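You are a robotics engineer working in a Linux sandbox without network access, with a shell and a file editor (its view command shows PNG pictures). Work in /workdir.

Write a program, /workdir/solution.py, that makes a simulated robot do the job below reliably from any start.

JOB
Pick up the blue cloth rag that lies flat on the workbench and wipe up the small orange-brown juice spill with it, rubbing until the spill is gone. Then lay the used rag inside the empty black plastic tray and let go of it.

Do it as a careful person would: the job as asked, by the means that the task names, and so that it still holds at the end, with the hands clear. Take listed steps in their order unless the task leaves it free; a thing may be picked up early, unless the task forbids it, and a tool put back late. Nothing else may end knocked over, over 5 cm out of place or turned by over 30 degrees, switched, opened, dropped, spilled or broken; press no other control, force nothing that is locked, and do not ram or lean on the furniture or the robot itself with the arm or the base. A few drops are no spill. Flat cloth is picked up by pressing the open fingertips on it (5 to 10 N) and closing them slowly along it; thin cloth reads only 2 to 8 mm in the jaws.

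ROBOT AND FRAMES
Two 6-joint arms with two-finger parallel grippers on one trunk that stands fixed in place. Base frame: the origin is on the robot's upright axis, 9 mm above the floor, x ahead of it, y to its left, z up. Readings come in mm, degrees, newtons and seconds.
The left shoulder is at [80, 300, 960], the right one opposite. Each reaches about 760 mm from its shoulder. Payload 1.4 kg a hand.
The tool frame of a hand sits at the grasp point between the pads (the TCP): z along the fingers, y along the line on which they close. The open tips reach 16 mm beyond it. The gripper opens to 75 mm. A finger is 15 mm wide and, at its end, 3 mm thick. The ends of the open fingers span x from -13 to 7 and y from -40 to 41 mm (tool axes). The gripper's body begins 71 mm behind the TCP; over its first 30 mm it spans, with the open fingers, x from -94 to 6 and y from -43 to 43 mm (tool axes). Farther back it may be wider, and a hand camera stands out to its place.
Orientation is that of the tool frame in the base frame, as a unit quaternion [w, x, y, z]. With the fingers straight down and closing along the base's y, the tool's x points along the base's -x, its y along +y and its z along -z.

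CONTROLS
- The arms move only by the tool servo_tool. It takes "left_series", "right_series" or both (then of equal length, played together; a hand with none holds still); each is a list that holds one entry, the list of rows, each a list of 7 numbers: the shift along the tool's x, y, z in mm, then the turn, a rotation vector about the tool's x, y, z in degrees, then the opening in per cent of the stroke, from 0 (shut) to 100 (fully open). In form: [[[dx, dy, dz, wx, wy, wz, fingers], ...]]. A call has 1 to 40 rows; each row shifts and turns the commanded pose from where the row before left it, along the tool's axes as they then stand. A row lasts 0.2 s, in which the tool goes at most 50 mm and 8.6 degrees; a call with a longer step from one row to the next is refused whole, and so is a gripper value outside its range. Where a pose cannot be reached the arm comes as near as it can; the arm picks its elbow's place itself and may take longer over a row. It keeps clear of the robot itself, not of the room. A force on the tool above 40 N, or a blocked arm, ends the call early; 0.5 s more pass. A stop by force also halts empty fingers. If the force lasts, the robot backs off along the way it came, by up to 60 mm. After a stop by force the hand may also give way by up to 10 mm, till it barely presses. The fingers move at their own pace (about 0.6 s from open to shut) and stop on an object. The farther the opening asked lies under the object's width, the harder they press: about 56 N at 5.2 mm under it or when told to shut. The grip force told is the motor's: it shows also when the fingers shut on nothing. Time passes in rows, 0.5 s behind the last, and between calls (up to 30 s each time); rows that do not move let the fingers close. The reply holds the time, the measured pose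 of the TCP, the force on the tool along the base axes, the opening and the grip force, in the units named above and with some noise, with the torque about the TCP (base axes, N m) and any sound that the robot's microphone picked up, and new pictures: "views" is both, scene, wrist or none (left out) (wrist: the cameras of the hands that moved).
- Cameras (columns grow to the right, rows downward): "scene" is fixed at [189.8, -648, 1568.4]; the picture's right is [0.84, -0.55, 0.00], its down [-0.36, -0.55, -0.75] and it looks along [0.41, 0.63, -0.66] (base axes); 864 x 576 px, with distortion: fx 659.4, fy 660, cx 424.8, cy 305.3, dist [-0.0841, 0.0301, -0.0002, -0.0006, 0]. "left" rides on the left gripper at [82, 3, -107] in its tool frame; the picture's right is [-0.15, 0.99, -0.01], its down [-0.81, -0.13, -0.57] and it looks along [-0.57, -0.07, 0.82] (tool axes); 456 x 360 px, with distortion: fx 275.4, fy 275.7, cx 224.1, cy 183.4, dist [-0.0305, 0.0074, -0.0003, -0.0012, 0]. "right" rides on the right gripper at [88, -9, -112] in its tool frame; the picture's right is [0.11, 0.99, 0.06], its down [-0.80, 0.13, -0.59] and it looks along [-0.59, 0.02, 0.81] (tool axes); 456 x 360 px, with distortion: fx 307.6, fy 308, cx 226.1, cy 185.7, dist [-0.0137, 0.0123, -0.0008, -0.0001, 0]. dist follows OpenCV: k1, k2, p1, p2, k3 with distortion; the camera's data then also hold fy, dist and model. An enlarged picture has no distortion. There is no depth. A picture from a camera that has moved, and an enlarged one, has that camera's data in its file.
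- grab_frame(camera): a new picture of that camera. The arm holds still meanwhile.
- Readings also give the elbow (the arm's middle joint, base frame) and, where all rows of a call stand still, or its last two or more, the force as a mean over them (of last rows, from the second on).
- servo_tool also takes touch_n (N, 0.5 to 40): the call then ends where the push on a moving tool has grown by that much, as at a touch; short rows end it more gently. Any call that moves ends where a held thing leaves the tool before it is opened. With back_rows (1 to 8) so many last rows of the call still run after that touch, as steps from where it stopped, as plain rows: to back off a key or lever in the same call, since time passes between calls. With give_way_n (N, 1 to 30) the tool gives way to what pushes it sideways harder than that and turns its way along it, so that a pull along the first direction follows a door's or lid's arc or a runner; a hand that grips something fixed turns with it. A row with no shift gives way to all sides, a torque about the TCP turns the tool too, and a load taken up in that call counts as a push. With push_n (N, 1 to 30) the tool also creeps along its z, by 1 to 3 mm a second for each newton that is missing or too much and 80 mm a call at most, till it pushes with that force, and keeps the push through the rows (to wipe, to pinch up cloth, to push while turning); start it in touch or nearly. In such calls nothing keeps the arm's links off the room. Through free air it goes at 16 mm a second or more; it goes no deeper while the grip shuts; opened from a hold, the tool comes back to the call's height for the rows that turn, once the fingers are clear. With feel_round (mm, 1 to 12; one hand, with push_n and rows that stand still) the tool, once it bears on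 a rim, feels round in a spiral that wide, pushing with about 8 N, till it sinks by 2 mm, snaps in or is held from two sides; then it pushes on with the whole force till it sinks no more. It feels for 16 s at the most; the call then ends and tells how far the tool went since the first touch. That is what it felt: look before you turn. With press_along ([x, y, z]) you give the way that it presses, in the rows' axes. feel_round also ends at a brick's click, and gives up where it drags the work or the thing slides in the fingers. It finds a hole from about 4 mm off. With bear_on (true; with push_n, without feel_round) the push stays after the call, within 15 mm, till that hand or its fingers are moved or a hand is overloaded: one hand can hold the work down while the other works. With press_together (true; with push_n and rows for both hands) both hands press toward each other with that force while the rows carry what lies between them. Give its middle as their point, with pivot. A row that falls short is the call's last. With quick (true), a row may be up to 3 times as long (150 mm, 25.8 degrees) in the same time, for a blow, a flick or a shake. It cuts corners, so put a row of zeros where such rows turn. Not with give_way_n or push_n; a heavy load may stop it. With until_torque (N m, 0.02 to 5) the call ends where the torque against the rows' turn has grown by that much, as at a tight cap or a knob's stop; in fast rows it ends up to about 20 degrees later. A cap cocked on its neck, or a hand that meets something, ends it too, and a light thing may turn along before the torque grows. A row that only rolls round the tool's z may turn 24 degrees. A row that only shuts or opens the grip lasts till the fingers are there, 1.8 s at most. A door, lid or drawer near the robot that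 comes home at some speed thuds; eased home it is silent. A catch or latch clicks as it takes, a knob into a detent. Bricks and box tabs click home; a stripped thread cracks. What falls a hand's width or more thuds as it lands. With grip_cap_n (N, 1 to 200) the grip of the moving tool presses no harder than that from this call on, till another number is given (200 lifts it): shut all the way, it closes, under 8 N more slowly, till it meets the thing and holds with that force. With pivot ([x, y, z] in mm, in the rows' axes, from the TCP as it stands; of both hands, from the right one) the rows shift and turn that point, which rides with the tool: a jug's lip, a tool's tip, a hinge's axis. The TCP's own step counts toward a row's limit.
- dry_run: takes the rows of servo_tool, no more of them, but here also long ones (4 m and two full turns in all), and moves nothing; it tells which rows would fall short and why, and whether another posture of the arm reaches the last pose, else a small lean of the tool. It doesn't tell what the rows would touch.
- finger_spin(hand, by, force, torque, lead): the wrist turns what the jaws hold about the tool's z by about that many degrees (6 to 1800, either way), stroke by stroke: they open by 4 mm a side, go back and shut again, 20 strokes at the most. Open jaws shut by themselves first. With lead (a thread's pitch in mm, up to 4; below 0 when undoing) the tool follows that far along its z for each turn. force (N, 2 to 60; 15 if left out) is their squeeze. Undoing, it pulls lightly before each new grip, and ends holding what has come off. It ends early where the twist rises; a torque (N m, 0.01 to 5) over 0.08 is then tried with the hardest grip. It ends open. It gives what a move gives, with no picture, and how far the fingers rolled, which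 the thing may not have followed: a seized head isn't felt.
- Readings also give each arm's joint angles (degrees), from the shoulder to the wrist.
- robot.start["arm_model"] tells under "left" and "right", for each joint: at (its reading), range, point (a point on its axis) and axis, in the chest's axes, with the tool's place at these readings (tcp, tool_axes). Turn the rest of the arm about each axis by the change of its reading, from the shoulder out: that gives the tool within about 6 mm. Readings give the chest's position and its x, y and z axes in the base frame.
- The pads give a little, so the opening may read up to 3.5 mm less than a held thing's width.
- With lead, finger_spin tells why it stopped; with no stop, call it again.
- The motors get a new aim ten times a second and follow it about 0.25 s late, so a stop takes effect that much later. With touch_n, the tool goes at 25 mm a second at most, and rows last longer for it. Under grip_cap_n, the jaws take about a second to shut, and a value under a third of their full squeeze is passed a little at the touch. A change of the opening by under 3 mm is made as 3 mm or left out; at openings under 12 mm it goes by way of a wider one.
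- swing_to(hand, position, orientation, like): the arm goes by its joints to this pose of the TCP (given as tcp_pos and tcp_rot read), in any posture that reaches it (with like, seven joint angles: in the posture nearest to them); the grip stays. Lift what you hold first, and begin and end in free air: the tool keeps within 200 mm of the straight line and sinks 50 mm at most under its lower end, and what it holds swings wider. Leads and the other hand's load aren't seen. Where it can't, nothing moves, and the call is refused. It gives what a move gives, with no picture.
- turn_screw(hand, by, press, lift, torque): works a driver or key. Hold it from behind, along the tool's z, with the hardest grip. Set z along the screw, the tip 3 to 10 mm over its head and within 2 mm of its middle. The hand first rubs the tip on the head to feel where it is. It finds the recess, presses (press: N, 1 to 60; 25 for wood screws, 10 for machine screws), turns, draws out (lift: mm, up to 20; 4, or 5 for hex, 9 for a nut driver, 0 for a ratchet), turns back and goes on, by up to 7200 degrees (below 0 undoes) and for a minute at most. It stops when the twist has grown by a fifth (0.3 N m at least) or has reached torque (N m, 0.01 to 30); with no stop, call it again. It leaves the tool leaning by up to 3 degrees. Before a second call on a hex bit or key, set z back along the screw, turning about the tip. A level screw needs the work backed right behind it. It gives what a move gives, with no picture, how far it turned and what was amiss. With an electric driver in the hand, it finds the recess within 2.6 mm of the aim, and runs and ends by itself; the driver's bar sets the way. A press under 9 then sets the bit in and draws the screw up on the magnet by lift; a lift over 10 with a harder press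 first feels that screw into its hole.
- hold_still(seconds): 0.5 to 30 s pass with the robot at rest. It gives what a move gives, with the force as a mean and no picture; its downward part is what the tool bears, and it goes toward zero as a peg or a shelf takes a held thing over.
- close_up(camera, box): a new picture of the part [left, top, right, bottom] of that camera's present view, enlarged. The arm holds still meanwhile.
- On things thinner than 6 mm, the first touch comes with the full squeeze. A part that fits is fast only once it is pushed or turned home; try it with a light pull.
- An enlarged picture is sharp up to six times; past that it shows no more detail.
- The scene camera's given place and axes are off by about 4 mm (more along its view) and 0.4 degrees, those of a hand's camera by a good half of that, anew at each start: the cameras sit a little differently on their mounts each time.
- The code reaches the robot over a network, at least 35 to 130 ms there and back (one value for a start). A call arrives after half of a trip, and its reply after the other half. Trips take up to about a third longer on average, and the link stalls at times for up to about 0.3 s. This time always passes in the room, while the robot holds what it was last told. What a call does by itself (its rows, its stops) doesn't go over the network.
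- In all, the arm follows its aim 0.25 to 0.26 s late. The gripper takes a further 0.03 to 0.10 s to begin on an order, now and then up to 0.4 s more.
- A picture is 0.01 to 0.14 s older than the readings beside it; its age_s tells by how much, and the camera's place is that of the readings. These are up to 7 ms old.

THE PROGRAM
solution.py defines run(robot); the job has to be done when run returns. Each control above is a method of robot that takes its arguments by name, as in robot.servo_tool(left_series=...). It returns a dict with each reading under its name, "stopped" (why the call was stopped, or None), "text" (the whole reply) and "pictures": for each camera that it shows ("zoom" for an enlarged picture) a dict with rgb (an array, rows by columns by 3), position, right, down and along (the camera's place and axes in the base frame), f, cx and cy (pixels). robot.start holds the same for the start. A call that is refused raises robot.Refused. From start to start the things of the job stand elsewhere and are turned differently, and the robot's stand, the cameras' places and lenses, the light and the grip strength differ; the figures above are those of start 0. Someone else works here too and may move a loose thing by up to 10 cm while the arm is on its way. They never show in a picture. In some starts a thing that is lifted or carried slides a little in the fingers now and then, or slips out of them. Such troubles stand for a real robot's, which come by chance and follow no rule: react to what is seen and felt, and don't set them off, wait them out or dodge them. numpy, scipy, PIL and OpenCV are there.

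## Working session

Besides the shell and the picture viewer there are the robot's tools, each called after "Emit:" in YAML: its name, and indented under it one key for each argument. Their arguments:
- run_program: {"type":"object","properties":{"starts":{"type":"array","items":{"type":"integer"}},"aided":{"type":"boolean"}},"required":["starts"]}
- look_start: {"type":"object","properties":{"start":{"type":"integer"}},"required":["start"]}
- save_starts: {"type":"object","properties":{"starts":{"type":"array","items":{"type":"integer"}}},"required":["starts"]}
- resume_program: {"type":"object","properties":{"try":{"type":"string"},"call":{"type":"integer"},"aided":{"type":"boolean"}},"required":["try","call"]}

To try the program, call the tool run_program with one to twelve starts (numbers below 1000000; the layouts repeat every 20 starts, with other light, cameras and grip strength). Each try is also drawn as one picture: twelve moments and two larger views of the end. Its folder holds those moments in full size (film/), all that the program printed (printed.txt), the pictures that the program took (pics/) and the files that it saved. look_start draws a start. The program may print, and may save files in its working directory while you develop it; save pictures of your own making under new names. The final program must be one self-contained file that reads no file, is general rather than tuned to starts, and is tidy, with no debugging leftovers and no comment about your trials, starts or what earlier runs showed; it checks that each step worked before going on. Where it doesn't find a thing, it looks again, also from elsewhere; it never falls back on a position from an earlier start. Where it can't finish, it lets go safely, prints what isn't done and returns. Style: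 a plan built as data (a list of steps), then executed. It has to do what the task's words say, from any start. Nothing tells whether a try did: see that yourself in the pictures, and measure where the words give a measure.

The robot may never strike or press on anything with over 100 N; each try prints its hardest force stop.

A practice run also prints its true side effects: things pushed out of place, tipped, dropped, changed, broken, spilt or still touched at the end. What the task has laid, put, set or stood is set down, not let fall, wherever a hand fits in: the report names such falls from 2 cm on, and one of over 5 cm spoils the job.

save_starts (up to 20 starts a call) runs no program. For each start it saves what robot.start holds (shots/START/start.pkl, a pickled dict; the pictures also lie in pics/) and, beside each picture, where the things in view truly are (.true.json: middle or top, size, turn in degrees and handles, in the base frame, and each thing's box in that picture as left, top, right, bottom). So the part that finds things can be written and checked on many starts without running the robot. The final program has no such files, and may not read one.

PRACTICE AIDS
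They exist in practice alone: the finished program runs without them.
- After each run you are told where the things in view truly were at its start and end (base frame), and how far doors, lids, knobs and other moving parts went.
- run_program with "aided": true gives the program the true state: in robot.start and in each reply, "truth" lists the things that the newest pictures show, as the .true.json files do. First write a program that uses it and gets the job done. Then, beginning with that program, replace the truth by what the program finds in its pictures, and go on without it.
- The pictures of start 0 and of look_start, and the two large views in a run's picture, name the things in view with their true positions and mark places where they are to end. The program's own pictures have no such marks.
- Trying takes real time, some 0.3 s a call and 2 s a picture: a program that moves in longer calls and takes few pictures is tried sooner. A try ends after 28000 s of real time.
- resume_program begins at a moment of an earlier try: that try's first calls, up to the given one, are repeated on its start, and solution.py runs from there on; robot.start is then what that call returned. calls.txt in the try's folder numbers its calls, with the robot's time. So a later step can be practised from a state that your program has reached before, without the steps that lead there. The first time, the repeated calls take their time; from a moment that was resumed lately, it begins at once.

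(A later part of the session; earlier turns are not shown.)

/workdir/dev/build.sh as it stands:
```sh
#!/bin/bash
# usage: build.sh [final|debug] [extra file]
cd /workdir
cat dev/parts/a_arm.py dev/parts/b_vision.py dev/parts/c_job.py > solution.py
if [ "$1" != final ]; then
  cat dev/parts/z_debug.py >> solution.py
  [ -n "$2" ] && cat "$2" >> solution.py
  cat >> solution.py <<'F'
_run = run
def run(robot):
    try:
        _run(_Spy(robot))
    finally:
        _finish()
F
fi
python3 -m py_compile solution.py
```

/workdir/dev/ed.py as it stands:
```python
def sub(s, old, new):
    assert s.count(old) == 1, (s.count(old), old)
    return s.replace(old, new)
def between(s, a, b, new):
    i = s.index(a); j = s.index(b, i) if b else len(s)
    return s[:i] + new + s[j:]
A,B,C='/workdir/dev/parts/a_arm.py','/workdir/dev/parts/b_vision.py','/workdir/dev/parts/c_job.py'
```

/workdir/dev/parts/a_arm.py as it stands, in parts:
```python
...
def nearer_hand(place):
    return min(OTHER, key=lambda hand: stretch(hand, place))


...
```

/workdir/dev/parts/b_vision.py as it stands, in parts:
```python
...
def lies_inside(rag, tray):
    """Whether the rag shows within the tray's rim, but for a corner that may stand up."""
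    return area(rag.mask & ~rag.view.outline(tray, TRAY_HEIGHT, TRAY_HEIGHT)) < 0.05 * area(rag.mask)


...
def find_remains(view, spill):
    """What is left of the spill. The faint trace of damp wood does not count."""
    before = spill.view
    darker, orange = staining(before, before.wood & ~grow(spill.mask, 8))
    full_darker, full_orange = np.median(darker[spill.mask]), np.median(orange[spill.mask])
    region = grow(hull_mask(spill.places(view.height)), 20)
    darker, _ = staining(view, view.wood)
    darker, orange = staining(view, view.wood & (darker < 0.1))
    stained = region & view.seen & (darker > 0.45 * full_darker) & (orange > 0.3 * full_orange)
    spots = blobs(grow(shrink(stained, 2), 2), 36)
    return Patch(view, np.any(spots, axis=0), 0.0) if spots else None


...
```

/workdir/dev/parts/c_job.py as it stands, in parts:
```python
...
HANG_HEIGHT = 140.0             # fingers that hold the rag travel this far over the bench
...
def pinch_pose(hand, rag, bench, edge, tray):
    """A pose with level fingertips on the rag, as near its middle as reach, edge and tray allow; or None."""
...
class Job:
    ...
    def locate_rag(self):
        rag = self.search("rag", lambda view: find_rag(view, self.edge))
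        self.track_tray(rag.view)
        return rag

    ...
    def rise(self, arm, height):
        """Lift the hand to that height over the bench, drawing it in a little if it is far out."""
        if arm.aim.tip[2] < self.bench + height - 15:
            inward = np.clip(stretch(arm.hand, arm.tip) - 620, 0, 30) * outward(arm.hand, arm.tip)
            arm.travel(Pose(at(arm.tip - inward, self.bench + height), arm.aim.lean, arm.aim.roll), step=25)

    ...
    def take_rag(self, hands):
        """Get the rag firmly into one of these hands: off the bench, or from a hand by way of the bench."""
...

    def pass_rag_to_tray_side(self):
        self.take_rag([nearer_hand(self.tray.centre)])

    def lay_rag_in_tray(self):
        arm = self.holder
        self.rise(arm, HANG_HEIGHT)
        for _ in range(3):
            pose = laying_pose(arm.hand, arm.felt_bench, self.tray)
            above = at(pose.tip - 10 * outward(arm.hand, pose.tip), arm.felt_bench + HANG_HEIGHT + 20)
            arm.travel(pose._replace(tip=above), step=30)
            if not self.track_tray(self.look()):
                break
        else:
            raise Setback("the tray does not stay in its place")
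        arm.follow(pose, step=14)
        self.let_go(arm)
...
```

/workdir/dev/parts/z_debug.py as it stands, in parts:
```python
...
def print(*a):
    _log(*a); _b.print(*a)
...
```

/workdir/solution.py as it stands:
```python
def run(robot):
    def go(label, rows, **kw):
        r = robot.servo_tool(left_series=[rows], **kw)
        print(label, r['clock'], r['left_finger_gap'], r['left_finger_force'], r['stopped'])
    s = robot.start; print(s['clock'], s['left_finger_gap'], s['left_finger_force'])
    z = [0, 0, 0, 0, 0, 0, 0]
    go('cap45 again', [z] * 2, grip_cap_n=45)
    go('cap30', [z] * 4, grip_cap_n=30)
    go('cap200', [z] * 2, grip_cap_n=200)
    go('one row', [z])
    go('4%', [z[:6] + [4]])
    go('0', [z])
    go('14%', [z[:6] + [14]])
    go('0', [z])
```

```bash
cd /workdir; python3 - <<'E'
exec(open('dev/ed.py').read())
s=open(C).read()
s=sub(s,'''    def pass_rag_to_tray_side(self):
        self.take_rag([nearer_hand(self.tray.centre)])

    def lay_rag_in_tray(self):
        arm = self.holder
        self.rise(arm, HANG_HEIGHT)
''','''    def pass_rag_to_tray_side(self):
        hand = nearer_hand(self.tray.centre)
        if not self.holder:
            rag = self.locate_rag()
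            if lies_inside(rag, self.tray) and not pinch_pose(hand, rag, self.bench, self.edge, self.tray):
                print("The rag has come to lie inside the tray, beyond a new pinch; it stays there.")
                return
        self.take_rag([hand])

    def lay_rag_in_tray(self):
        arm = self.holder
        if arm is None:
            return
        self.rise(arm, HANG_HEIGHT)
''')
open(C,'w').write(s)
s=open(B).read()
s=sub(s,"(darker > 0.45 * full_darker) & (orange > 0.3 * full_orange)","(darker > 0.38 * full_darker) & (orange > 0.25 * full_orange)")
open(B,'w').write(s)
E
dev/build.sh final; awk 'length>120{print FILENAME": "FNR}' solution.py; python3 -m pyflakes solution.py 2>&1 | head; wc -l solution.py; cat dev/sum.py; cat dev/parts/z_debug.py
```

```text
python3.13: No module named pyflakes
1001 solution.py
"""per run: first look (spill crop), zooms, final tray crop"""
import sys,glob,json,cv2,numpy as np,re
sys.path.insert(0,'dev')
from common import project
W=250
def crop(f,P,half):
    cam=json.load(open(f[:-4]+'.json')); im=cv2.imread(f)
    cam=cam.get('camera',cam) if isinstance(cam.get('camera'),dict) else cam
    pts=project(cam,np.array(P)+half*np.array([[1,1,0],[1,-1,0],[-1,1,0],[-1,-1,0]]))
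    c=pts.mean(0); s=np.ptp(pts,axis=0).max()/2; k=W/(2*s)
    M=np.array([[k,0,W/2-k*c[0]],[0,k,W*0.4-k*c[1]]])
    return cv2.warpAffine(im,M,(W,int(W*.8)),flags=cv2.INTER_CUBIC if k>1 else cv2.INTER_AREA)
rows=[]
for d in sys.argv[1:]:
    txt=open(d+'/printed.txt').read()
    st=int(d.split('start')[-1].strip('/'))
    from common import truth
    T=truth(st); sp=T['spill']; tr=T['tray']
    m=re.findall(r'RAG \(array\(\[\s*([-\d.]+)\s*,\s*([-\d.]+)',txt)
    if m and np.hypot(float(m[-1][0])-tr[0],float(m[-1][1])-tr[1])>50: tr=np.array([float(m[-1][0]),float(m[-1][1]),tr[2]])
    sc=sorted(glob.glob(d+'/pics/*scene.png')); z=sorted(glob.glob(d+'/pics/*zoom.png'))
    def shows(f):
        cam=json.load(open(f[:-4]+'.json')); p=project(cam,sp); im=cv2.imread(f); return 0.25<p[0]/im.shape[1]<0.75 and 0.2<p[1]/im.shape[0]<0.8
    z=[f for f in z if shows(f)]
    ims=[crop(sc[1],sp,85),crop(z[0] if z else sc[-1],sp,85),crop(z[-1] if z else sc[-1],sp,85),crop(sc[-1],tr,115)]
    r=np.hstack(ims); cv2.putText(r,str(st),(4,18),0,.6,(0,255,255),2); rows.append(r)
if len(rows)%2: rows.append(rows[0]*0)
cv2.imwrite('dev/m.png',np.vstack([np.hstack(rows[k:k+2]) for k in range(0,len(rows),2)]))


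import pickle as _pickle, sys as _sys, builtins as _b
np.set_printoptions(suppress=True, precision=1)
_lines = []; _views = []
def _log(*a): _lines.append(' '.join(str(x) for x in a))
def print(*a):
    _log(*a); _b.print(*a)
def _who(n=5):
    f = _sys._getframe(2); out = []
    while f and len(out) < n - 1:
        if f.f_code.co_name not in ('follow', 'run', '_run', 'execute', '<lambda>', '<module>', '_run_code', '_run_module_as_main'): out.append(f.f_code.co_name)
        f = f.f_back
    return '<'.join(out)
class _Spy:
    def __init__(s, robot):
        s._r = robot; s.start = robot.start; s.Refused = robot.Refused; s.n = 0
    def __getattr__(s, name):
        f = getattr(s._r, name)
        def g(**kw):
            out = f(**kw); s.n += 1
            return out
        return g
_play = Arm.play
def _logplay(s, rows, **kw):
    aim = s.aim
    try:
        return _play(s, rows, **kw)
    finally:
        L = s.reading; h = s.hand
        _log(f"#{s.robot.n} t={L['clock']:.0f} {h[0]} {_who(4)} n={len(rows)} aim={aim.tip.round()} {aim.lean:.0f}/{aim.roll:.0f} off={(s.tip-aim.tip).round()} F={np.round(L[h+'_wrist_force'])} gap={s.gap} gf={L[h+'_finger_force']}")
        extra = [l for l in L['text'].split('\n') if not l.startswith(('left_','right_','clock','chest','left joints','right joints'))]
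        if extra: print(f"#{s.robot.n}", _who(3), extra)
Arm.play = _logplay
_view_of = Job.view_of
def _logview(s, picture):
    spheres = np.vstack([arm_spheres(arm.hand, arm.tip, arm.rotation) for arm in s.arms.values()])
    p = dict(picture); p['rgb'] = cv2.imencode('.png', picture['rgb'])[1]
    _views.append(dict(n=s.robot.n, who=_who(), picture=p, bench=s.bench, spheres=spheres, edge=s.edge and tuple(s.edge), tray=s.tray and tuple(s.tray), tips={h: (a.tip, a.rotation.as_matrix()) for h, a in s.arms.items()}))
    _log(f"#{s.robot.n} VIEW {len(_views)-1} {_who()}")
    return _view_of(s, picture)
Job.view_of = _logview
_survey = Job.survey
def _logsurvey(s):
    _survey(s)
    _log('SURVEY spill', s.spill.places(s.bench).mean(0), area(s.spill.mask), 'tray', s.tray.centre, round(s.tray.yaw), 'edge', s.edge.normal, s.edge.offset)
PLAN[0] = PLAN[0]._replace(action=_logsurvey)
_find_rag = find_rag
def find_rag(view, *a):
    r = _find_rag(view, *a)
    _log('RAG', *((r.places(view.height).mean(0), area(r.mask)) if r else [None]))
    return r
_find_remains = find_remains
def find_remains(view, spill):
    r = _find_remains(view, spill)
    (print if r else _log)('REMAINS', *((r.places(view.height).mean(0), area(r.mask)) if r else [None]))
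    return r
_track = Job.track_tray
def _logtrack(s, view, *a):
    old = s.tray
    r = _track(s, view, *a)
    if r: print(f'#{s.robot.n} TRAY', old.centre, round(old.yaw), '->', s.tray.centre, round(s.tray.yaw), _who(3))
    if _sys._getframe(1).f_code.co_name == 'lay_rag_in_tray' and _WRIST: s.look(s.holder.hand)
    return r
Job.track_tray = _logtrack
_WRIST = False
def _finish():
    open('log.txt', 'w').write('\n'.join(_lines) + '\n'); _pickle.dump(_views, open('views.pkl', 'wb'))
```

Emit:
run_program:
  starts: [200,201,202,203,204,205,206,207,208,209,210,211]

```text
start 200: the program ran to its end; ended at 124 s after 63 calls; force stops 0; side effects: none; picture: runs/024_start200/film.png
truly, at the start (base frame, mm): shop rag middle [609.0, 203.0, 874.0], its own corners [[535.0, 105.0, 874.0], [673.0, 102.0, 874.0], [679.0, 298.0, 874.0], [541.0, 301.0, 876.0]], 100% lying open; primer tray middle [705.0, -299.0, 889.0], turned -170.0 degrees
truly, at the end (base frame, mm): shop rag middle [712.0, -294.0, 889.0], its own corners [[752.0, -241.0, 878.0], [673.0, -297.0, 893.0], [700.0, -316.0, 887.0], [788.0, -254.0, 878.0]], 40% lying open; primer tray middle [705.0, -299.0, 889.0], turned -170.0 degrees
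truly, parts that move: glue gun switch turns from -25 (shut) to 25 (open) degrees: -25 at the start, -25 to -25 on the way, -25 at the end; glue gun trigger slides from 0 (shut) to 12 (open) mm: -0 at the start, -0 to -0 on the way, -0 at the end
Done: the spill is wiped up and the rag lies in the tray.

start 201: the program ran to its end; ended at 124 s after 62 calls; force stops 0; side effects: none; picture: runs/024_start201/film.png
truly, at the start (base frame, mm): shop rag middle [595.0, 272.0, 879.0], its own corners [[540.0, 162.0, 879.0], [677.0, 183.0, 878.0], [647.0, 378.0, 879.0], [511.0, 356.0, 880.0]], 100% lying open; primer tray middle [784.0, -167.0, 893.0], turned -59.0 degrees; glue gun switch middle [802.0, 204.0, 928.0], turned to -25.0 degrees (shut -25.0, open 25.0); glue gun plug middle [826.0, 354.0, 926.0], turned 6.0 degrees; hot glue gun middle [809.0, 140.0, 898.0], turned 6.0 degrees; glue gun cord middle [820.0, 186.0, 919.0]
truly, at the end (base frame, mm): shop rag middle [761.0, -164.0, 901.0], its own corners [[818.0, -179.0, 883.0], [718.0, -133.0, 937.0], [794.0, -167.0, 882.0], [772.0, -216.0, 884.0]], 28% lying open; primer tray middle [783.0, -167.0, 893.0], turned -58.0 degrees
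truly, parts that move: glue gun switch turns from -25 (shut) to 25 (open) degrees: -25 at the start, -25 to -25 on the way, -25 at the end; glue gun trigger slides from 0 (shut) to 12 (open) mm: -0 at the start, -0 to -0 on the way, -0 at the end; cordless drill trigger slides from 0 (shut) to 8 (open) mm: -0 at the start, -0 to -0 on the way, -0 at the end
Done: the spill is wiped up and the rag lies in the tray.

start 202: the program ran to its end; ended at 116 s after 60 calls; force stops 0; side effects: none; picture: runs/024_start202/film.png
truly, at the start (base frame, mm): shop rag middle [627.0, 191.0, 891.0], its own corners [[558.0, 89.0, 891.0], [696.0, 92.0, 890.0], [693.0, 288.0, 891.0], [555.0, 285.0, 892.0]], 100% lying open; primer tray middle [695.0, -294.0, 905.0], turned 108.0 degrees
truly, at the end (base frame, mm): shop rag middle [700.0, -267.0, 908.0], its own corners [[746.0, -322.0, 894.0], [677.0, -214.0, 902.0], [698.0, -245.0, 894.0], [699.0, -352.0, 894.0]], 41% lying open; primer tray middle [695.0, -294.0, 905.0], turned 108.0 degrees
truly, parts that move: glue gun switch turns from -25 (shut) to 25 (open) degrees: -25 at the start, -25 to -25 on the way, -25 at the end; glue gun trigger slides from 0 (shut) to 12 (open) mm: -0 at the start, -0 to -0 on the way, -0 at the end
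Done: the spill is wiped up and the rag lies in the tray.

start 203: the program ran to its end; ended at 120 s after 63 calls; force stops 0; side effects: none; picture: runs/024_start203/film.png
truly, at the start (base frame, mm): shop rag middle [640.0, 201.0, 881.0], its own corners [[567.0, 102.0, 881.0], [705.0, 100.0, 881.0], [709.0, 296.0, 882.0], [571.0, 299.0, 883.0]], 100% lying open; primer tray middle [630.0, -245.0, 896.0], turned -156.0 degrees
truly, at the end (base frame, mm): shop rag middle [628.0, -227.0, 900.0], its own corners [[621.0, -173.0, 885.0], [602.0, -236.0, 885.0], [627.0, -249.0, 904.0], [703.0, -178.0, 886.0]], 36% lying open; primer tray middle [630.0, -245.0, 896.0], turned -156.0 degrees
truly, parts that move: glue gun switch turns from -25 (shut) to 25 (open) degrees: -25 at the start, -25 to -25 on the way, -25 at the end; glue gun trigger slides from 0 (shut) to 12 (open) mm: -0 at the start, -0 to -0 on the way, -0 at the end
Done: the spill is wiped up and the rag lies in the tray.

start 204: the program ran to its end; ended at 111 s after 62 calls; force stops 0; side effects: none; picture: runs/024_start204/film.png
truly, at the start (base frame, mm): shop rag middle [622.0, 168.0, 886.0], its own corners [[553.0, 66.0, 886.0], [691.0, 70.0, 886.0], [687.0, 266.0, 886.0], [549.0, 262.0, 888.0]], 100% lying open; primer tray middle [661.0, -352.0, 900.0], turned 124.0 degrees
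truly, at the end (base frame, mm): shop rag middle [667.0, -362.0, 907.0], its own corners [[712.0, -415.0, 889.0], [619.0, -329.0, 899.0], [647.0, -353.0, 910.0], [724.0, -424.0, 890.0]], 33% lying open; primer tray middle [660.0, -353.0, 900.0], turned 124.0 degrees
truly, parts that move: glue gun switch turns from -25 (shut) to 25 (open) degrees: -25 at the start, -25 to -25 on the way, -25 at the end; glue gun trigger slides from 0 (shut) to 12 (open) mm: -0 at the start, -0 to -0 on the way, -0 at the end
Done: the spill is wiped up and the rag lies in the tray.

start 205: the program ran to its end; ended at 125 s after 63 calls; force stops 0; side effects: none; picture: runs/024_start205/film.png
truly, at the start (base frame, mm): shop rag middle [573.0, 192.0, 886.0], its own corners [[498.0, 95.0, 886.0], [635.0, 90.0, 886.0], [644.0, 286.0, 886.0], [507.0, 291.0, 888.0]], 100% lying open; primer tray middle [545.0, -293.0, 900.0], turned -84.0 degrees; glue gun switch middle [763.0, 85.0, 936.0], turned to -25.0 degrees (shut -25.0, open 25.0); hot glue gun middle [757.0, 22.0, 905.0], turned -5.0 degrees; glue gun cord middle [777.0, 64.0, 927.0]
truly, at the end (base frame, mm): shop rag middle [534.0, -286.0, 904.0], its own corners [[522.0, -243.0, 889.0], [547.0, -366.0, 893.0], [543.0, -328.0, 905.0], [497.0, -225.0, 891.0]], 38% lying open; primer tray middle [545.0, -293.0, 900.0], turned -84.0 degrees
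truly, parts that move: glue gun switch turns from -25 (shut) to 25 (open) degrees: -25 at the start, -25 to -25 on the way, -25 at the end; glue gun trigger slides from 0 (shut) to 12 (open) mm: -0 at the start, -0 to -0 on the way, -0 at the end
Done: the spill is wiped up and the rag lies in the tray.

start 206: the program ran to its end; ended at 110 s after 60 calls; force stops 0; side effects: none; picture: runs/024_start206/film.png
truly, at the start (base frame, mm): shop rag middle [596.0, 285.0, 887.0], its own corners [[538.0, 177.0, 887.0], [675.0, 195.0, 887.0], [650.0, 390.0, 888.0], [514.0, 372.0, 889.0]], 100% lying open; primer tray middle [724.0, -204.0, 902.0], turned 73.0 degrees; glue gun switch middle [801.0, 213.0, 937.0], turned to -25.0 degrees (shut -25.0, open 25.0); hot glue gun middle [807.0, 149.0, 906.0], turned 5.0 degrees; glue gun cord middle [819.0, 194.0, 928.0]
truly, at the end (base frame, mm): shop rag middle [717.0, -195.0, 906.0], its own corners [[701.0, -194.0, 891.0], [711.0, -239.0, 894.0], [719.0, -226.0, 899.0], [713.0, -166.0, 891.0]], 26% lying open; primer tray middle [724.0, -204.0, 902.0], turned 73.0 degrees
truly, parts that move: glue gun switch turns from -25 (shut) to 25 (open) degrees: -25 at the start, -25 to -25 on the way, -25 at the end; glue gun trigger slides from 0 (shut) to 12 (open) mm: -0 at the start, -0 to -0 on the way, -0 at the end
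Done: the spill is wiped up and the rag lies in the tray.

start 207: the program ran to its end; ended at 114 s after 60 calls; force stops 0; side effects: none; picture: runs/024_start207/film.png
truly, at the start (base frame, mm): shop rag middle [547.0, 192.0, 892.0], its own corners [[484.0, 87.0, 891.0], [621.0, 97.0, 891.0], [608.0, 293.0, 892.0], [470.0, 283.0, 893.0]], 100% lying open; primer tray middle [592.0, -305.0, 906.0], turned 81.0 degrees; glue gun plug middle [784.0, 256.0, 939.0], turned 2.0 degrees; glue gun switch middle [748.0, 107.0, 941.0], turned to -25.0 degrees (shut -25.0, open 25.0); hot glue gun middle [750.0, 44.0, 910.0], turned 2.0 degrees; glue gun cord middle [764.0, 88.0, 932.0]
truly, at the end (base frame, mm): shop rag middle [593.0, -295.0, 911.0], its own corners [[569.0, -242.0, 895.0], [595.0, -355.0, 900.0], [597.0, -321.0, 895.0], [581.0, -230.0, 895.0]], 35% lying open; primer tray middle [592.0, -305.0, 906.0], turned 81.0 degrees; glue gun plug middle [784.0, 256.0, 939.0], turned 2.0 degrees; glue gun switch middle [748.0, 107.0, 941.0], turned to -25.0 degrees (shut -25.0, open 25.0)
truly, parts that move: glue gun switch turns from -25 (shut) to 25 (open) degrees: -25 at the start, -25 to -25 on the way, -25 at the end; glue gun trigger slides from 0 (shut) to 12 (open) mm: -0 at the start, -0 to -0 on the way, -0 at the end
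Done: the spill is wiped up and the rag lies in the tray.

start 208: the program ran to its end; ended at 125 s after 61 calls; force stops 0; side effects: none; picture: runs/024_start208/film.png
truly, at the start (base frame, mm): shop rag middle [585.0, 222.0, 881.0], its own corners [[519.0, 118.0, 881.0], [657.0, 126.0, 881.0], [647.0, 323.0, 881.0], [509.0, 315.0, 883.0]], 100% lying open; primer tray middle [672.0, -202.0, 895.0], turned -167.0 degrees; glue gun switch middle [784.0, 135.0, 931.0], turned to -25.0 degrees (shut -25.0, open 25.0); glue gun plug middle [822.0, 282.0, 928.0], turned 1.0 degrees; hot glue gun middle [785.0, 71.0, 900.0], turned 1.0 degrees; glue gun cord middle [800.0, 114.0, 922.0]
truly, at the end (base frame, mm): shop rag middle [675.0, -188.0, 897.0], its own corners [[724.0, -149.0, 886.0], [619.0, -229.0, 895.0], [643.0, -211.0, 901.0], [761.0, -163.0, 890.0]], 44% lying open; primer tray middle [672.0, -202.0, 895.0], turned -167.0 degrees
truly, parts that move: glue gun switch turns from -25 (shut) to 25 (open) degrees: -25 at the start, -25 to -25 on the way, -25 at the end; glue gun trigger slides from 0 (shut) to 12 (open) mm: -0 at the start, -0 to -0 on the way, -0 at the end
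Done: the spill is wiped up and the rag lies in the tray.

start 209: the program ran to its end; ended at 120 s after 62 calls; force stops 0; side effects: none; picture: runs/024_start209/film.png
truly, at the start (base frame, mm): shop rag middle [621.0, 195.0, 874.0], its own corners [[552.0, 93.0, 874.0], [690.0, 97.0, 874.0], [686.0, 293.0, 875.0], [549.0, 290.0, 876.0]], 100% lying open; primer tray middle [575.0, -285.0, 889.0], turned -112.0 degrees
truly, at the end (base frame, mm): shop rag middle [579.0, -286.0, 891.0], its own corners [[548.0, -270.0, 882.0], [523.0, -295.0, 878.0], [581.0, -311.0, 878.0], [569.0, -219.0, 878.0]], 34% lying open; primer tray middle [575.0, -285.0, 889.0], turned -112.0 degrees
truly, parts that move: glue gun switch turns from -25 (shut) to 25 (open) degrees: -25 at the start, -25 to -25 on the way, -25 at the end; glue gun trigger slides from 0 (shut) to 12 (open) mm: -0 at the start, -0 to -0 on the way, -0 at the end
Done: the spill is wiped up and the rag lies in the tray.

start 210: the program ran to its end; ended at 113 s after 60 calls; force stops 0; side effects: none; picture: runs/024_start210/film.png
truly, at the start (base frame, mm): shop rag middle [585.0, 306.0, 884.0], its own corners [[526.0, 199.0, 884.0], [663.0, 214.0, 884.0], [642.0, 410.0, 884.0], [505.0, 394.0, 886.0]], 100% lying open; primer tray middle [684.0, -210.0, 898.0], turned 115.0 degrees; glue gun switch middle [789.0, 229.0, 934.0], turned to -25.0 degrees (shut -25.0, open 25.0); hot glue gun middle [794.0, 166.0, 903.0], turned 4.0 degrees; glue gun cord middle [806.0, 210.0, 925.0]; glue gun plug middle [819.0, 379.0, 931.0], turned 4.0 degrees; glue gun trigger middle [823.0, 184.0, 903.0], slid to -0.0 (shut 0.0, open 12.0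)
truly, at the end (base frame, mm): shop rag middle [688.0, -218.0, 901.0], its own corners [[748.0, -239.0, 890.0], [622.0, -199.0, 903.0], [646.0, -203.0, 897.0], [754.0, -271.0, 891.0]], 37% lying open; primer tray middle [684.0, -210.0, 898.0], turned 115.0 degrees
truly, parts that move: glue gun switch turns from -25 (shut) to 25 (open) degrees: -25 at the start, -25 to -25 on the way, -25 at the end; glue gun trigger slides from 0 (shut) to 12 (open) mm: -0 at the start, -0 to -0 on the way, -0 at the end
Done: the spill is wiped up and the rag lies in the tray.

start 211: the program ran to its end; ended at 118 s after 60 calls; force stops 0; side effects: none; picture: runs/024_start211/film.png
truly, at the start (base frame, mm): shop rag middle [580.0, 293.0, 879.0], its own corners [[526.0, 183.0, 879.0], [662.0, 205.0, 879.0], [632.0, 399.0, 879.0], [496.0, 377.0, 881.0]], 100% lying open; primer tray middle [745.0, -199.0, 893.0], turned 1.0 degrees; glue gun switch middle [787.0, 226.0, 929.0], turned to -25.0 degrees (shut -25.0, open 25.0); hot glue gun middle [795.0, 163.0, 898.0], turned 7.0 degrees; glue gun cord middle [805.0, 208.0, 920.0]; glue gun plug middle [810.0, 377.0, 926.0], turned 7.0 degrees; glue gun trigger middle [823.0, 183.0, 898.0], slid to -0.0 (shut 0.0, open 12.0)
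truly, at the end (base frame, mm): shop rag middle [758.0, -177.0, 900.0], its own corners [[751.0, -129.0, 883.0], [714.0, -199.0, 886.0], [736.0, -185.0, 895.0], [800.0, -129.0, 882.0]], 34% lying open; primer tray middle [745.0, -199.0, 893.0], turned 1.0 degrees
truly, parts that move: glue gun switch turns from -25 (shut) to 25 (open) degrees: -25 at the start, -25 to -25 on the way, -25 at the end; glue gun trigger slides from 0 (shut) to 12 (open) mm: -0 at the start, -0 to -0 on the way, -0 at the end
Done: the spill is wiped up and the rag lies in the tray.
```

```bash
cd /workdir; cat dev/common.py | head -50; ls runs/024_start200 runs/024_start200/pics; python3 dev/sum.py runs/024_start20{0,1,2,3,4,5}
```

```text
import pickle, json, cv2, numpy as np
def load(i):
    s=pickle.load(open(f'/workdir/shots/{i}/start.pkl','rb'))
    t={x['name']:x for x in json.load(open(f'/workdir/shots/{i}/pics/000_scene.true.json'))['things']}
    return s,t
def project(cam,P):
    d=np.asarray(P,float)-np.asarray(cam['position'])
    z=d@np.asarray(cam['along']); x=d@np.asarray(cam['right'])/z; y=d@np.asarray(cam['down'])/z
    k1,k2,p1,p2,k3=cam.get('dist',[0]*5)
    r=x*x+y*y; g=1+k1*r+k2*r*r+k3*r**3
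    xd=x*g+2*p1*x*y+p2*(r+2*x*x); yd=y*g+p1*(r+2*y*y)+2*p2*x*y
    return np.stack([cam['cx']+cam['f']*xd,cam['cy']+cam.get('fy',cam['f'])*yd],-1)
def top(cam,z,x0=400,x1=950,y0=-520,y1=520,res=2):
    xs=np.arange(x1,x0,-res);ys=np.arange(y1,y0,-res)
    X,Y=np.meshgrid(xs,ys,indexing='ij')
    uv=project(cam,np.stack([X,Y,np.full(X.shape,z)],-1)).astype(np.float32)
    return cv2.remap(cam['rgb'],uv[...,0],uv[...,1],cv2.INTER_LINEAR)
def truth(i):
    _,t=load(i%20)
    c=np.array(t['shop rag']['own_corners']); ex=c[1]-c[0]; ex[2]=0; ex/=np.linalg.norm(ex); ey=np.cross([0,0,1],ex)
    rag=np.array(t['shop rag']['centre']); z=t['primer tray']['foot_top_z'][0]
    sp=rag+ex*37-ey*208; sp[2]=z
    return dict(rag=rag,spill=sp,z=z,tray=np.array(t['primer tray']['centre']),yaw=t['primer tray']['yaw'],ex=ex,ey=ey)
runs/024_start200:
calls.txt
film
film.png
pics
printed.txt
solution.py

runs/024_start200/pics:
000_left.json
000_left.png
000_right.json
000_right.png
000_scene.json
000_scene.png
006_scene.json
006_scene.png
007_scene.json
007_scene.png
010_scene.json
010_scene.png
013_scene.json
013_scene.png
041_zoom.json
041_zoom.png
042_scene.json
042_scene.png
053_scene.json
053_scene.png
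056_scene.json
056_scene.png
059_scene.json
059_scene.png
066_scene.json
066_scene.png
075_scene.json
075_scene.png
076_zoom.json
076_zoom.png
```

View /workdir/dev/m.png

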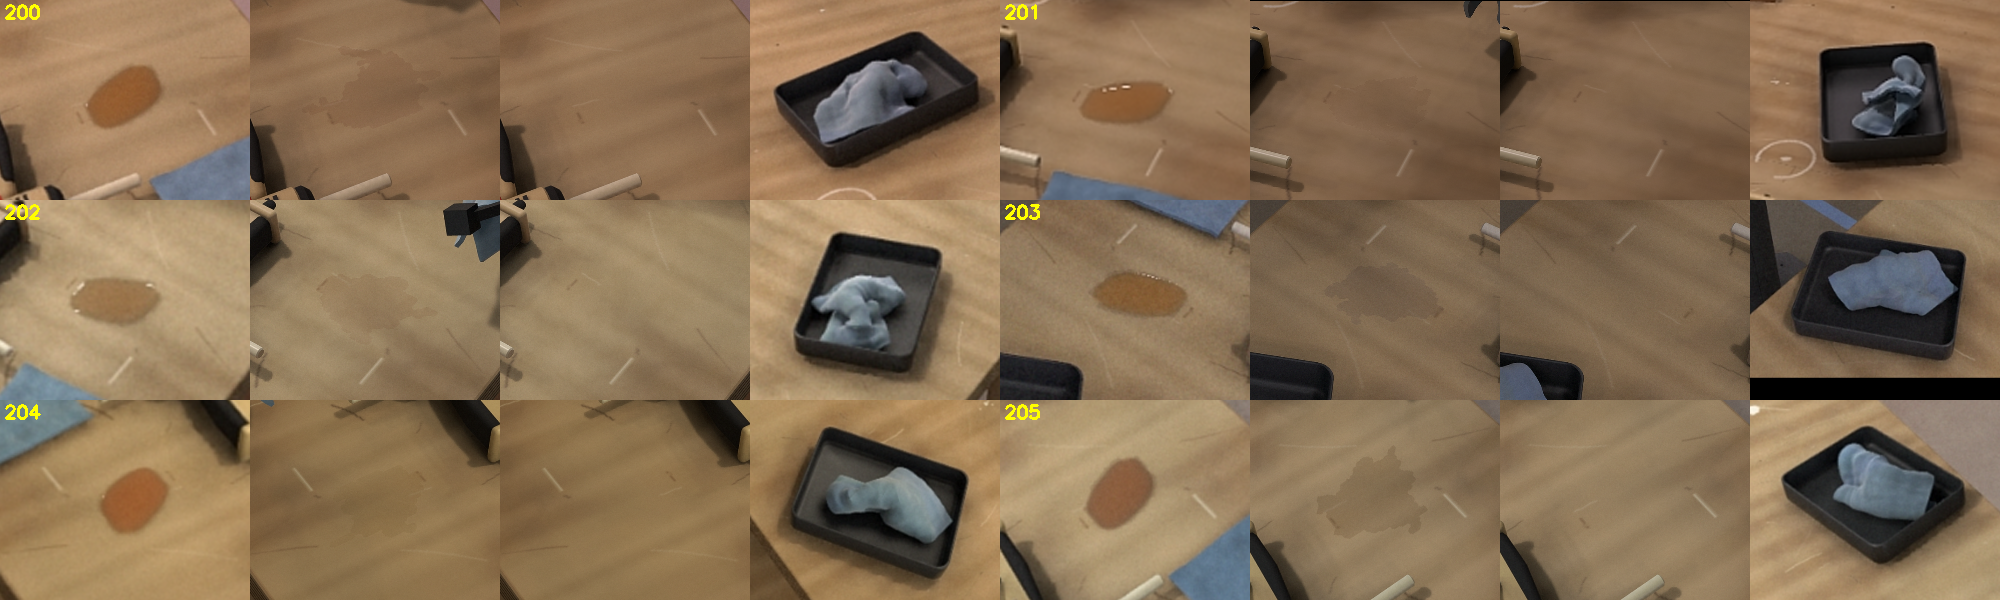

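```bash
cd /workdir; python3 dev/sum.py runs/024_start2{06,07,08,09,10,11}
```

```text
(no output)
```

View /workdir/dev/m.png

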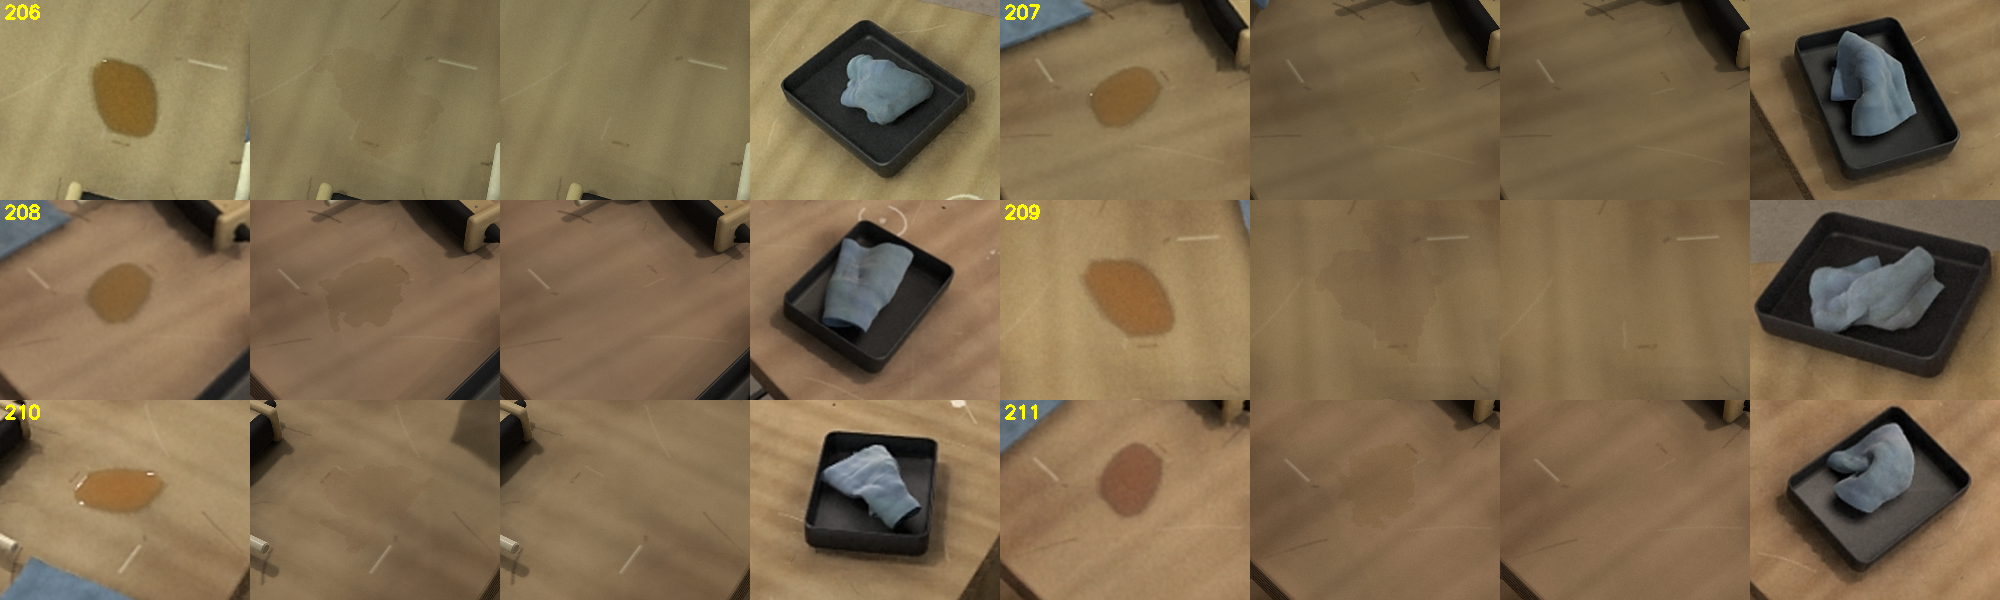

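Emit:
run_program:
  starts: [212,213,214,215,216,217,218,219,5021,7731,31409,90247]

```text
start 212: the program ran to its end; ended at 123 s after 62 calls; force stops 0; side effects: none; picture: runs/025_start212/film.png
truly, at the start (base frame, mm): shop rag middle [576.0, 225.0, 886.0], its own corners [[510.0, 121.0, 886.0], [648.0, 129.0, 886.0], [637.0, 325.0, 887.0], [500.0, 317.0, 888.0]], 100% lying open; primer tray middle [700.0, -240.0, 901.0], turned -147.0 degrees; glue gun switch middle [775.0, 138.0, 936.0], turned to -25.0 degrees (shut -25.0, open 25.0); glue gun plug middle [813.0, 285.0, 934.0], turned 1.0 degrees; hot glue gun middle [776.0, 74.0, 905.0], turned 1.0 degrees; glue gun cord middle [791.0, 118.0, 927.0]
truly, at the end (base frame, mm): shop rag middle [700.0, -238.0, 902.0], its own corners [[692.0, -204.0, 890.0], [685.0, -320.0, 895.0], [671.0, -265.0, 897.0], [723.0, -191.0, 890.0]], 40% lying open; primer tray middle [700.0, -240.0, 901.0], turned -147.0 degrees
truly, parts that move: glue gun switch turns from -25 (shut) to 25 (open) degrees: -25 at the start, -25 to -25 on the way, -25 at the end; glue gun trigger slides from 0 (shut) to 12 (open) mm: -0 at the start, -0 to -0 on the way, -0 at the end
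Done: the spill is wiped up and the rag lies in the tray.

start 213: the program ran to its end; ended at 115 s after 64 calls; force stops 0; side effects: none; picture: runs/025_start213/film.png
truly, at the start (base frame, mm): shop rag middle [553.0, 259.0, 882.0], its own corners [[495.0, 150.0, 882.0], [632.0, 168.0, 882.0], [608.0, 363.0, 882.0], [471.0, 345.0, 884.0]], 100% lying open; primer tray middle [583.0, -229.0, 896.0], turned -144.0 degrees; glue gun switch middle [758.0, 185.0, 932.0], turned to -25.0 degrees (shut -25.0, open 25.0); glue gun plug middle [786.0, 334.0, 929.0], turned 5.0 degrees; hot glue gun middle [763.0, 121.0, 901.0], turned 5.0 degrees; glue gun cord middle [775.0, 166.0, 923.0]; glue gun trigger middle [792.0, 140.0, 901.0], slid to -0.0 (shut 0.0, open 12.0)
truly, at the end (base frame, mm): shop rag middle [621.0, -265.0, 898.0], its own corners [[665.0, -207.0, 886.0], [584.0, -312.0, 899.0], [590.0, -302.0, 889.0], [676.0, -210.0, 887.0]], 44% lying open; primer tray middle [617.0, -274.0, 896.0], turned -144.0 degrees; glue gun switch middle [758.0, 185.0, 932.0], turned to -25.0 degrees (shut -25.0, open 25.0); glue gun plug middle [786.0, 334.0, 929.0], turned 5.0 degrees; glue gun cord middle [775.0, 166.0, 923.0]; hot glue gun middle [763.0, 121.0, 901.0], turned 5.0 degrees
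truly, parts that move: glue gun switch turns from -25 (shut) to 25 (open) degrees: -25 at the start, -25 to -25 on the way, -25 at the end; glue gun trigger slides from 0 (shut) to 12 (open) mm: -0 at the start, -0 to -0 on the way, -0 at the end
Done: the spill is wiped up and the rag lies in the tray.

start 214: the program ran to its end; ended at 146 s after 74 calls; force stops 0; side effects: none; picture: runs/025_start214/film.png
truly, at the start (base frame, mm): shop rag middle [602.0, 213.0, 889.0], its own corners [[541.0, 106.0, 889.0], [678.0, 119.0, 889.0], [661.0, 315.0, 890.0], [523.0, 302.0, 891.0]], 100% lying open; primer tray middle [610.0, -316.0, 904.0], turned -55.0 degrees; glue gun switch middle [804.0, 132.0, 939.0], turned to -25.0 degrees (shut -25.0, open 25.0); glue gun plug middle [837.0, 281.0, 937.0], turned 3.0 degrees
truly, at the end (base frame, mm): shop rag middle [625.0, -320.0, 908.0], its own corners [[666.0, -275.0, 900.0], [602.0, -283.0, 898.0], [613.0, -333.0, 893.0], [680.0, -300.0, 915.0]], 33% lying open; primer tray middle [610.0, -316.0, 904.0], turned -55.0 degrees
truly, parts that move: glue gun switch turns from -25 (shut) to 25 (open) degrees: -25 at the start, -25 to -25 on the way, -25 at the end; glue gun trigger slides from 0 (shut) to 12 (open) mm: -0 at the start, -0 to -0 on the way, -0 at the end
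Setback while trying to get the rag into the hand on the tray's side: the fingers shut on nothing
Done: the spill is wiped up and the rag lies in the tray.

start 215: the program ran to its end; ended at 120 s after 60 calls; force stops 0; side effects: none; picture: runs/025_start215/film.png
truly, at the start (base frame, mm): shop rag middle [609.0, 227.0, 884.0], its own corners [[535.0, 128.0, 884.0], [673.0, 125.0, 884.0], [679.0, 321.0, 885.0], [541.0, 325.0, 886.0]], 100% lying open; primer tray middle [656.0, -263.0, 899.0], turned -19.0 degrees; glue gun switch middle [800.0, 123.0, 934.0], turned to -25.0 degrees (shut -25.0, open 25.0)
truly, at the end (base frame, mm): shop rag middle [664.0, -257.0, 899.0], its own corners [[731.0, -246.0, 888.0], [602.0, -264.0, 911.0], [615.0, -251.0, 896.0], [744.0, -269.0, 888.0]], 44% lying open; primer tray middle [656.0, -263.0, 899.0], turned -19.0 degrees
truly, parts that move: glue gun switch turns from -25 (shut) to 25 (open) degrees: -25 at the start, -25 to -25 on the way, -25 at the end; glue gun trigger slides from 0 (shut) to 12 (open) mm: -0 at the start, -0 to -0 on the way, -0 at the end
Done: the spill is wiped up and the rag lies in the tray.

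start 216: the program ran to its end; ended at 114 s after 63 calls; force stops 0; side effects: none; picture: runs/025_start216/film.png
truly, at the start (base frame, mm): shop rag middle [587.0, 191.0, 892.0], its own corners [[520.0, 89.0, 892.0], [658.0, 94.0, 891.0], [652.0, 290.0, 892.0], [514.0, 285.0, 893.0]], 100% lying open; primer tray middle [575.0, -207.0, 906.0], turned -86.0 degrees; glue gun plug middle [826.0, 246.0, 939.0], turned 0.0 degrees; glue gun switch middle [785.0, 99.0, 941.0], turned to -25.0 degrees (shut -25.0, open 25.0)
truly, at the end (base frame, mm): shop rag middle [592.0, -218.0, 909.0], its own corners [[640.0, -214.0, 895.0], [602.0, -158.0, 895.0], [587.0, -182.0, 895.0], [650.0, -268.0, 896.0]], 32% lying open; primer tray middle [575.0, -207.0, 906.0], turned -86.0 degrees
truly, parts that move: glue gun switch turns from -25 (shut) to 25 (open) degrees: -25 at the start, -25 to -25 on the way, -25 at the end; glue gun trigger slides from 0 (shut) to 12 (open) mm: -0 at the start, -0 to -0 on the way, -0 at the end
Done: the spill is wiped up and the rag lies in the tray.

start 217: the program ran to its end; ended at 116 s after 62 calls; force stops 0; side effects: none; picture: runs/025_start217/film.png
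truly, at the start (base frame, mm): shop rag middle [585.0, 240.0, 888.0], its own corners [[514.0, 140.0, 888.0], [652.0, 141.0, 888.0], [652.0, 337.0, 888.0], [514.0, 336.0, 890.0]], 100% lying open; primer tray middle [585.0, -246.0, 903.0], turned 156.0 degrees; glue gun switch middle [779.0, 142.0, 938.0], turned to -25.0 degrees (shut -25.0, open 25.0); glue gun plug middle [825.0, 288.0, 936.0], turned -2.0 degrees; hot glue gun middle [776.0, 78.0, 907.0], turned -2.0 degrees; glue gun cord middle [794.0, 121.0, 929.0]
truly, at the end (base frame, mm): shop rag middle [600.0, -262.0, 906.0], its own corners [[669.0, -227.0, 892.0], [549.0, -255.0, 892.0], [578.0, -271.0, 892.0], [631.0, -264.0, 892.0]], 31% lying open; primer tray middle [585.0, -246.0, 903.0], turned 156.0 degrees
truly, parts that move: glue gun switch turns from -25 (shut) to 25 (open) degrees: -25 at the start, -25 to -25 on the way, -25 at the end; glue gun trigger slides from 0 (shut) to 12 (open) mm: -0 at the start, -0 to -0 on the way, -0 at the end
Done: the spill is wiped up and the rag lies in the tray.

start 218: the program ran to its end; ended at 116 s after 62 calls; force stops 0; side effects: none; picture: runs/025_start218/film.png
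truly, at the start (base frame, mm): shop rag middle [587.0, 231.0, 883.0], its own corners [[518.0, 129.0, 883.0], [656.0, 132.0, 883.0], [653.0, 328.0, 883.0], [515.0, 326.0, 885.0]], 100% lying open; primer tray middle [565.0, -150.0, 897.0], turned 160.0 degrees; glue gun switch middle [783.0, 135.0, 933.0], turned to -25.0 degrees (shut -25.0, open 25.0); hot glue gun middle [781.0, 71.0, 902.0], turned -1.0 degrees; glue gun cord middle [798.0, 114.0, 924.0]
truly, at the end (base frame, mm): shop rag middle [562.0, -147.0, 901.0], its own corners [[630.0, -156.0, 887.0], [508.0, -127.0, 887.0], [540.0, -163.0, 887.0], [644.0, -140.0, 887.0]], 36% lying open; primer tray middle [565.0, -150.0, 897.0], turned 160.0 degrees
truly, parts that move: glue gun switch turns from -25 (shut) to 25 (open) degrees: -25 at the start, -25 to -25 on the way, -25 at the end; glue gun trigger slides from 0 (shut) to 12 (open) mm: -0 at the start, -0 to -0 on the way, -0 at the end
Done: the spill is wiped up and the rag lies in the tray.

start 219: the program ran to its end; ended at 109 s after 61 calls; force stops 0; side effects: none; picture: runs/025_start219/film.png
truly, at the start (base frame, mm): shop rag middle [604.0, 149.0, 879.0], its own corners [[526.0, 54.0, 878.0], [664.0, 45.0, 878.0], [678.0, 241.0, 879.0], [541.0, 250.0, 880.0]], 100% lying open; primer tray middle [545.0, -303.0, 893.0], turned -159.0 degrees
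truly, at the end (base frame, mm): shop rag middle [551.0, -303.0, 893.0], its own corners [[560.0, -239.0, 882.0], [531.0, -300.0, 882.0], [563.0, -315.0, 882.0], [571.0, -225.0, 886.0]], 36% lying open; primer tray middle [545.0, -303.0, 893.0], turned -159.0 degrees
truly, parts that move: glue gun switch turns from -25 (shut) to 25 (open) degrees: -25 at the start, -25 to -25 on the way, -25 at the end; glue gun trigger slides from 0 (shut) to 12 (open) mm: -0 at the start, -0 to -0 on the way, -0 at the end
Done: the spill is wiped up and the rag lies in the tray.

start 5021: the program ran to its end; ended at 119 s after 61 calls; force stops 0; side effects: none; picture: runs/025_start5021/film.png
truly, at the start (base frame, mm): shop rag middle [595.0, 272.0, 879.0], its own corners [[540.0, 162.0, 879.0], [677.0, 183.0, 878.0], [647.0, 378.0, 879.0], [511.0, 356.0, 880.0]], 100% lying open; primer tray middle [784.0, -167.0, 893.0], turned -59.0 degrees; glue gun switch middle [802.0, 204.0, 928.0], turned to -25.0 degrees (shut -25.0, open 25.0); glue gun plug middle [826.0, 354.0, 926.0], turned 6.0 degrees; hot glue gun middle [809.0, 140.0, 898.0], turned 6.0 degrees; glue gun cord middle [820.0, 186.0, 919.0]
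truly, at the end (base frame, mm): shop rag middle [778.0, -161.0, 894.0], its own corners [[820.0, -207.0, 883.0], [741.0, -114.0, 890.0], [777.0, -143.0, 884.0], [744.0, -232.0, 885.0]], 40% lying open; primer tray middle [784.0, -167.0, 893.0], turned -58.0 degrees
truly, parts that move: glue gun switch turns from -25 (shut) to 25 (open) degrees: -25 at the start, -25 to -25 on the way, -25 at the end; glue gun trigger slides from 0 (shut) to 12 (open) mm: -0 at the start, -0 to -0 on the way, -0 at the end
Done: the spill is wiped up and the rag lies in the tray.

start 7731: the program ran to its end; ended at 110 s after 61 calls; force stops 0; side effects: none; picture: runs/025_start7731/film.png
truly, at the start (base frame, mm): shop rag middle [580.0, 293.0, 879.0], its own corners [[526.0, 183.0, 879.0], [662.0, 205.0, 879.0], [632.0, 399.0, 879.0], [496.0, 377.0, 881.0]], 100% lying open; primer tray middle [745.0, -199.0, 893.0], turned 1.0 degrees; glue gun switch middle [787.0, 226.0, 929.0], turned to -25.0 degrees (shut -25.0, open 25.0); hot glue gun middle [795.0, 163.0, 898.0], turned 7.0 degrees; glue gun cord middle [805.0, 208.0, 920.0]; glue gun plug middle [810.0, 377.0, 926.0], turned 7.0 degrees; glue gun trigger middle [823.0, 183.0, 898.0], slid to -0.0 (shut 0.0, open 12.0)
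truly, at the end (base frame, mm): shop rag middle [765.0, -175.0, 897.0], its own corners [[738.0, -131.0, 883.0], [732.0, -187.0, 892.0], [750.0, -192.0, 883.0], [778.0, -128.0, 882.0]], 29% lying open; primer tray middle [745.0, -199.0, 893.0], turned 1.0 degrees; glue gun switch middle [787.0, 226.0, 929.0], turned to -25.0 degrees (shut -25.0, open 25.0)
truly, parts that move: glue gun switch turns from -25 (shut) to 25 (open) degrees: -25 at the start, -25 to -25 on the way, -25 at the end; glue gun trigger slides from 0 (shut) to 12 (open) mm: -0 at the start, -0 to -0 on the way, -0 at the end
Done: the spill is wiped up and the rag lies in the tray.

start 31409: the program ran to its end; ended at 121 s after 59 calls; force stops 0; side effects: none; picture: runs/025_start31409/film.png
truly, at the start (base frame, mm): shop rag middle [621.0, 195.0, 874.0], its own corners [[552.0, 93.0, 874.0], [690.0, 97.0, 874.0], [686.0, 293.0, 875.0], [549.0, 290.0, 876.0]], 100% lying open; primer tray middle [575.0, -285.0, 889.0], turned -112.0 degrees
truly, at the end (base frame, mm): shop rag middle [571.0, -276.0, 892.0], its own corners [[568.0, -194.0, 878.0], [552.0, -305.0, 894.0], [595.0, -279.0, 878.0], [558.0, -223.0, 890.0]], 34% lying open; primer tray middle [575.0, -285.0, 889.0], turned -112.0 degrees
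truly, parts that move: glue gun switch turns from -25 (shut) to 25 (open) degrees: -25 at the start, -25 to -25 on the way, -25 at the end; glue gun trigger slides from 0 (shut) to 12 (open) mm: -0 at the start, -0 to -0 on the way, -0 at the end
Done: the spill is wiped up and the rag lies in the tray.

start 90247: the program ran to its end; ended at 107 s after 58 calls; force stops 0; side effects: none; picture: runs/025_start90247/film.png
truly, at the start (base frame, mm): shop rag middle [547.0, 192.0, 892.0], its own corners [[484.0, 87.0, 891.0], [621.0, 97.0, 891.0], [608.0, 293.0, 892.0], [470.0, 283.0, 893.0]], 100% lying open; primer tray middle [592.0, -305.0, 906.0], turned 81.0 degrees; glue gun switch middle [748.0, 107.0, 941.0], turned to -25.0 degrees (shut -25.0, open 25.0); hot glue gun middle [750.0, 43.0, 910.0], turned 2.0 degrees; glue gun cord middle [764.0, 88.0, 932.0]
truly, at the end (base frame, mm): shop rag middle [579.0, -294.0, 912.0], its own corners [[552.0, -253.0, 895.0], [563.0, -369.0, 907.0], [583.0, -324.0, 914.0], [617.0, -213.0, 895.0]], 36% lying open; primer tray middle [592.0, -305.0, 906.0], turned 81.0 degrees; glue gun switch middle [748.0, 107.0, 941.0], turned to -25.0 degrees (shut -25.0, open 25.0)
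truly, parts that move: glue gun switch turns from -25 (shut) to 25 (open) degrees: -25 at the start, -25 to -25 on the way, -25 at the end; glue gun trigger slides from 0 (shut) to 12 (open) mm: -0 at the start, -0 to -0 on the way, -0 at the end
Done: the spill is wiped up and the rag lies in the tray.
```

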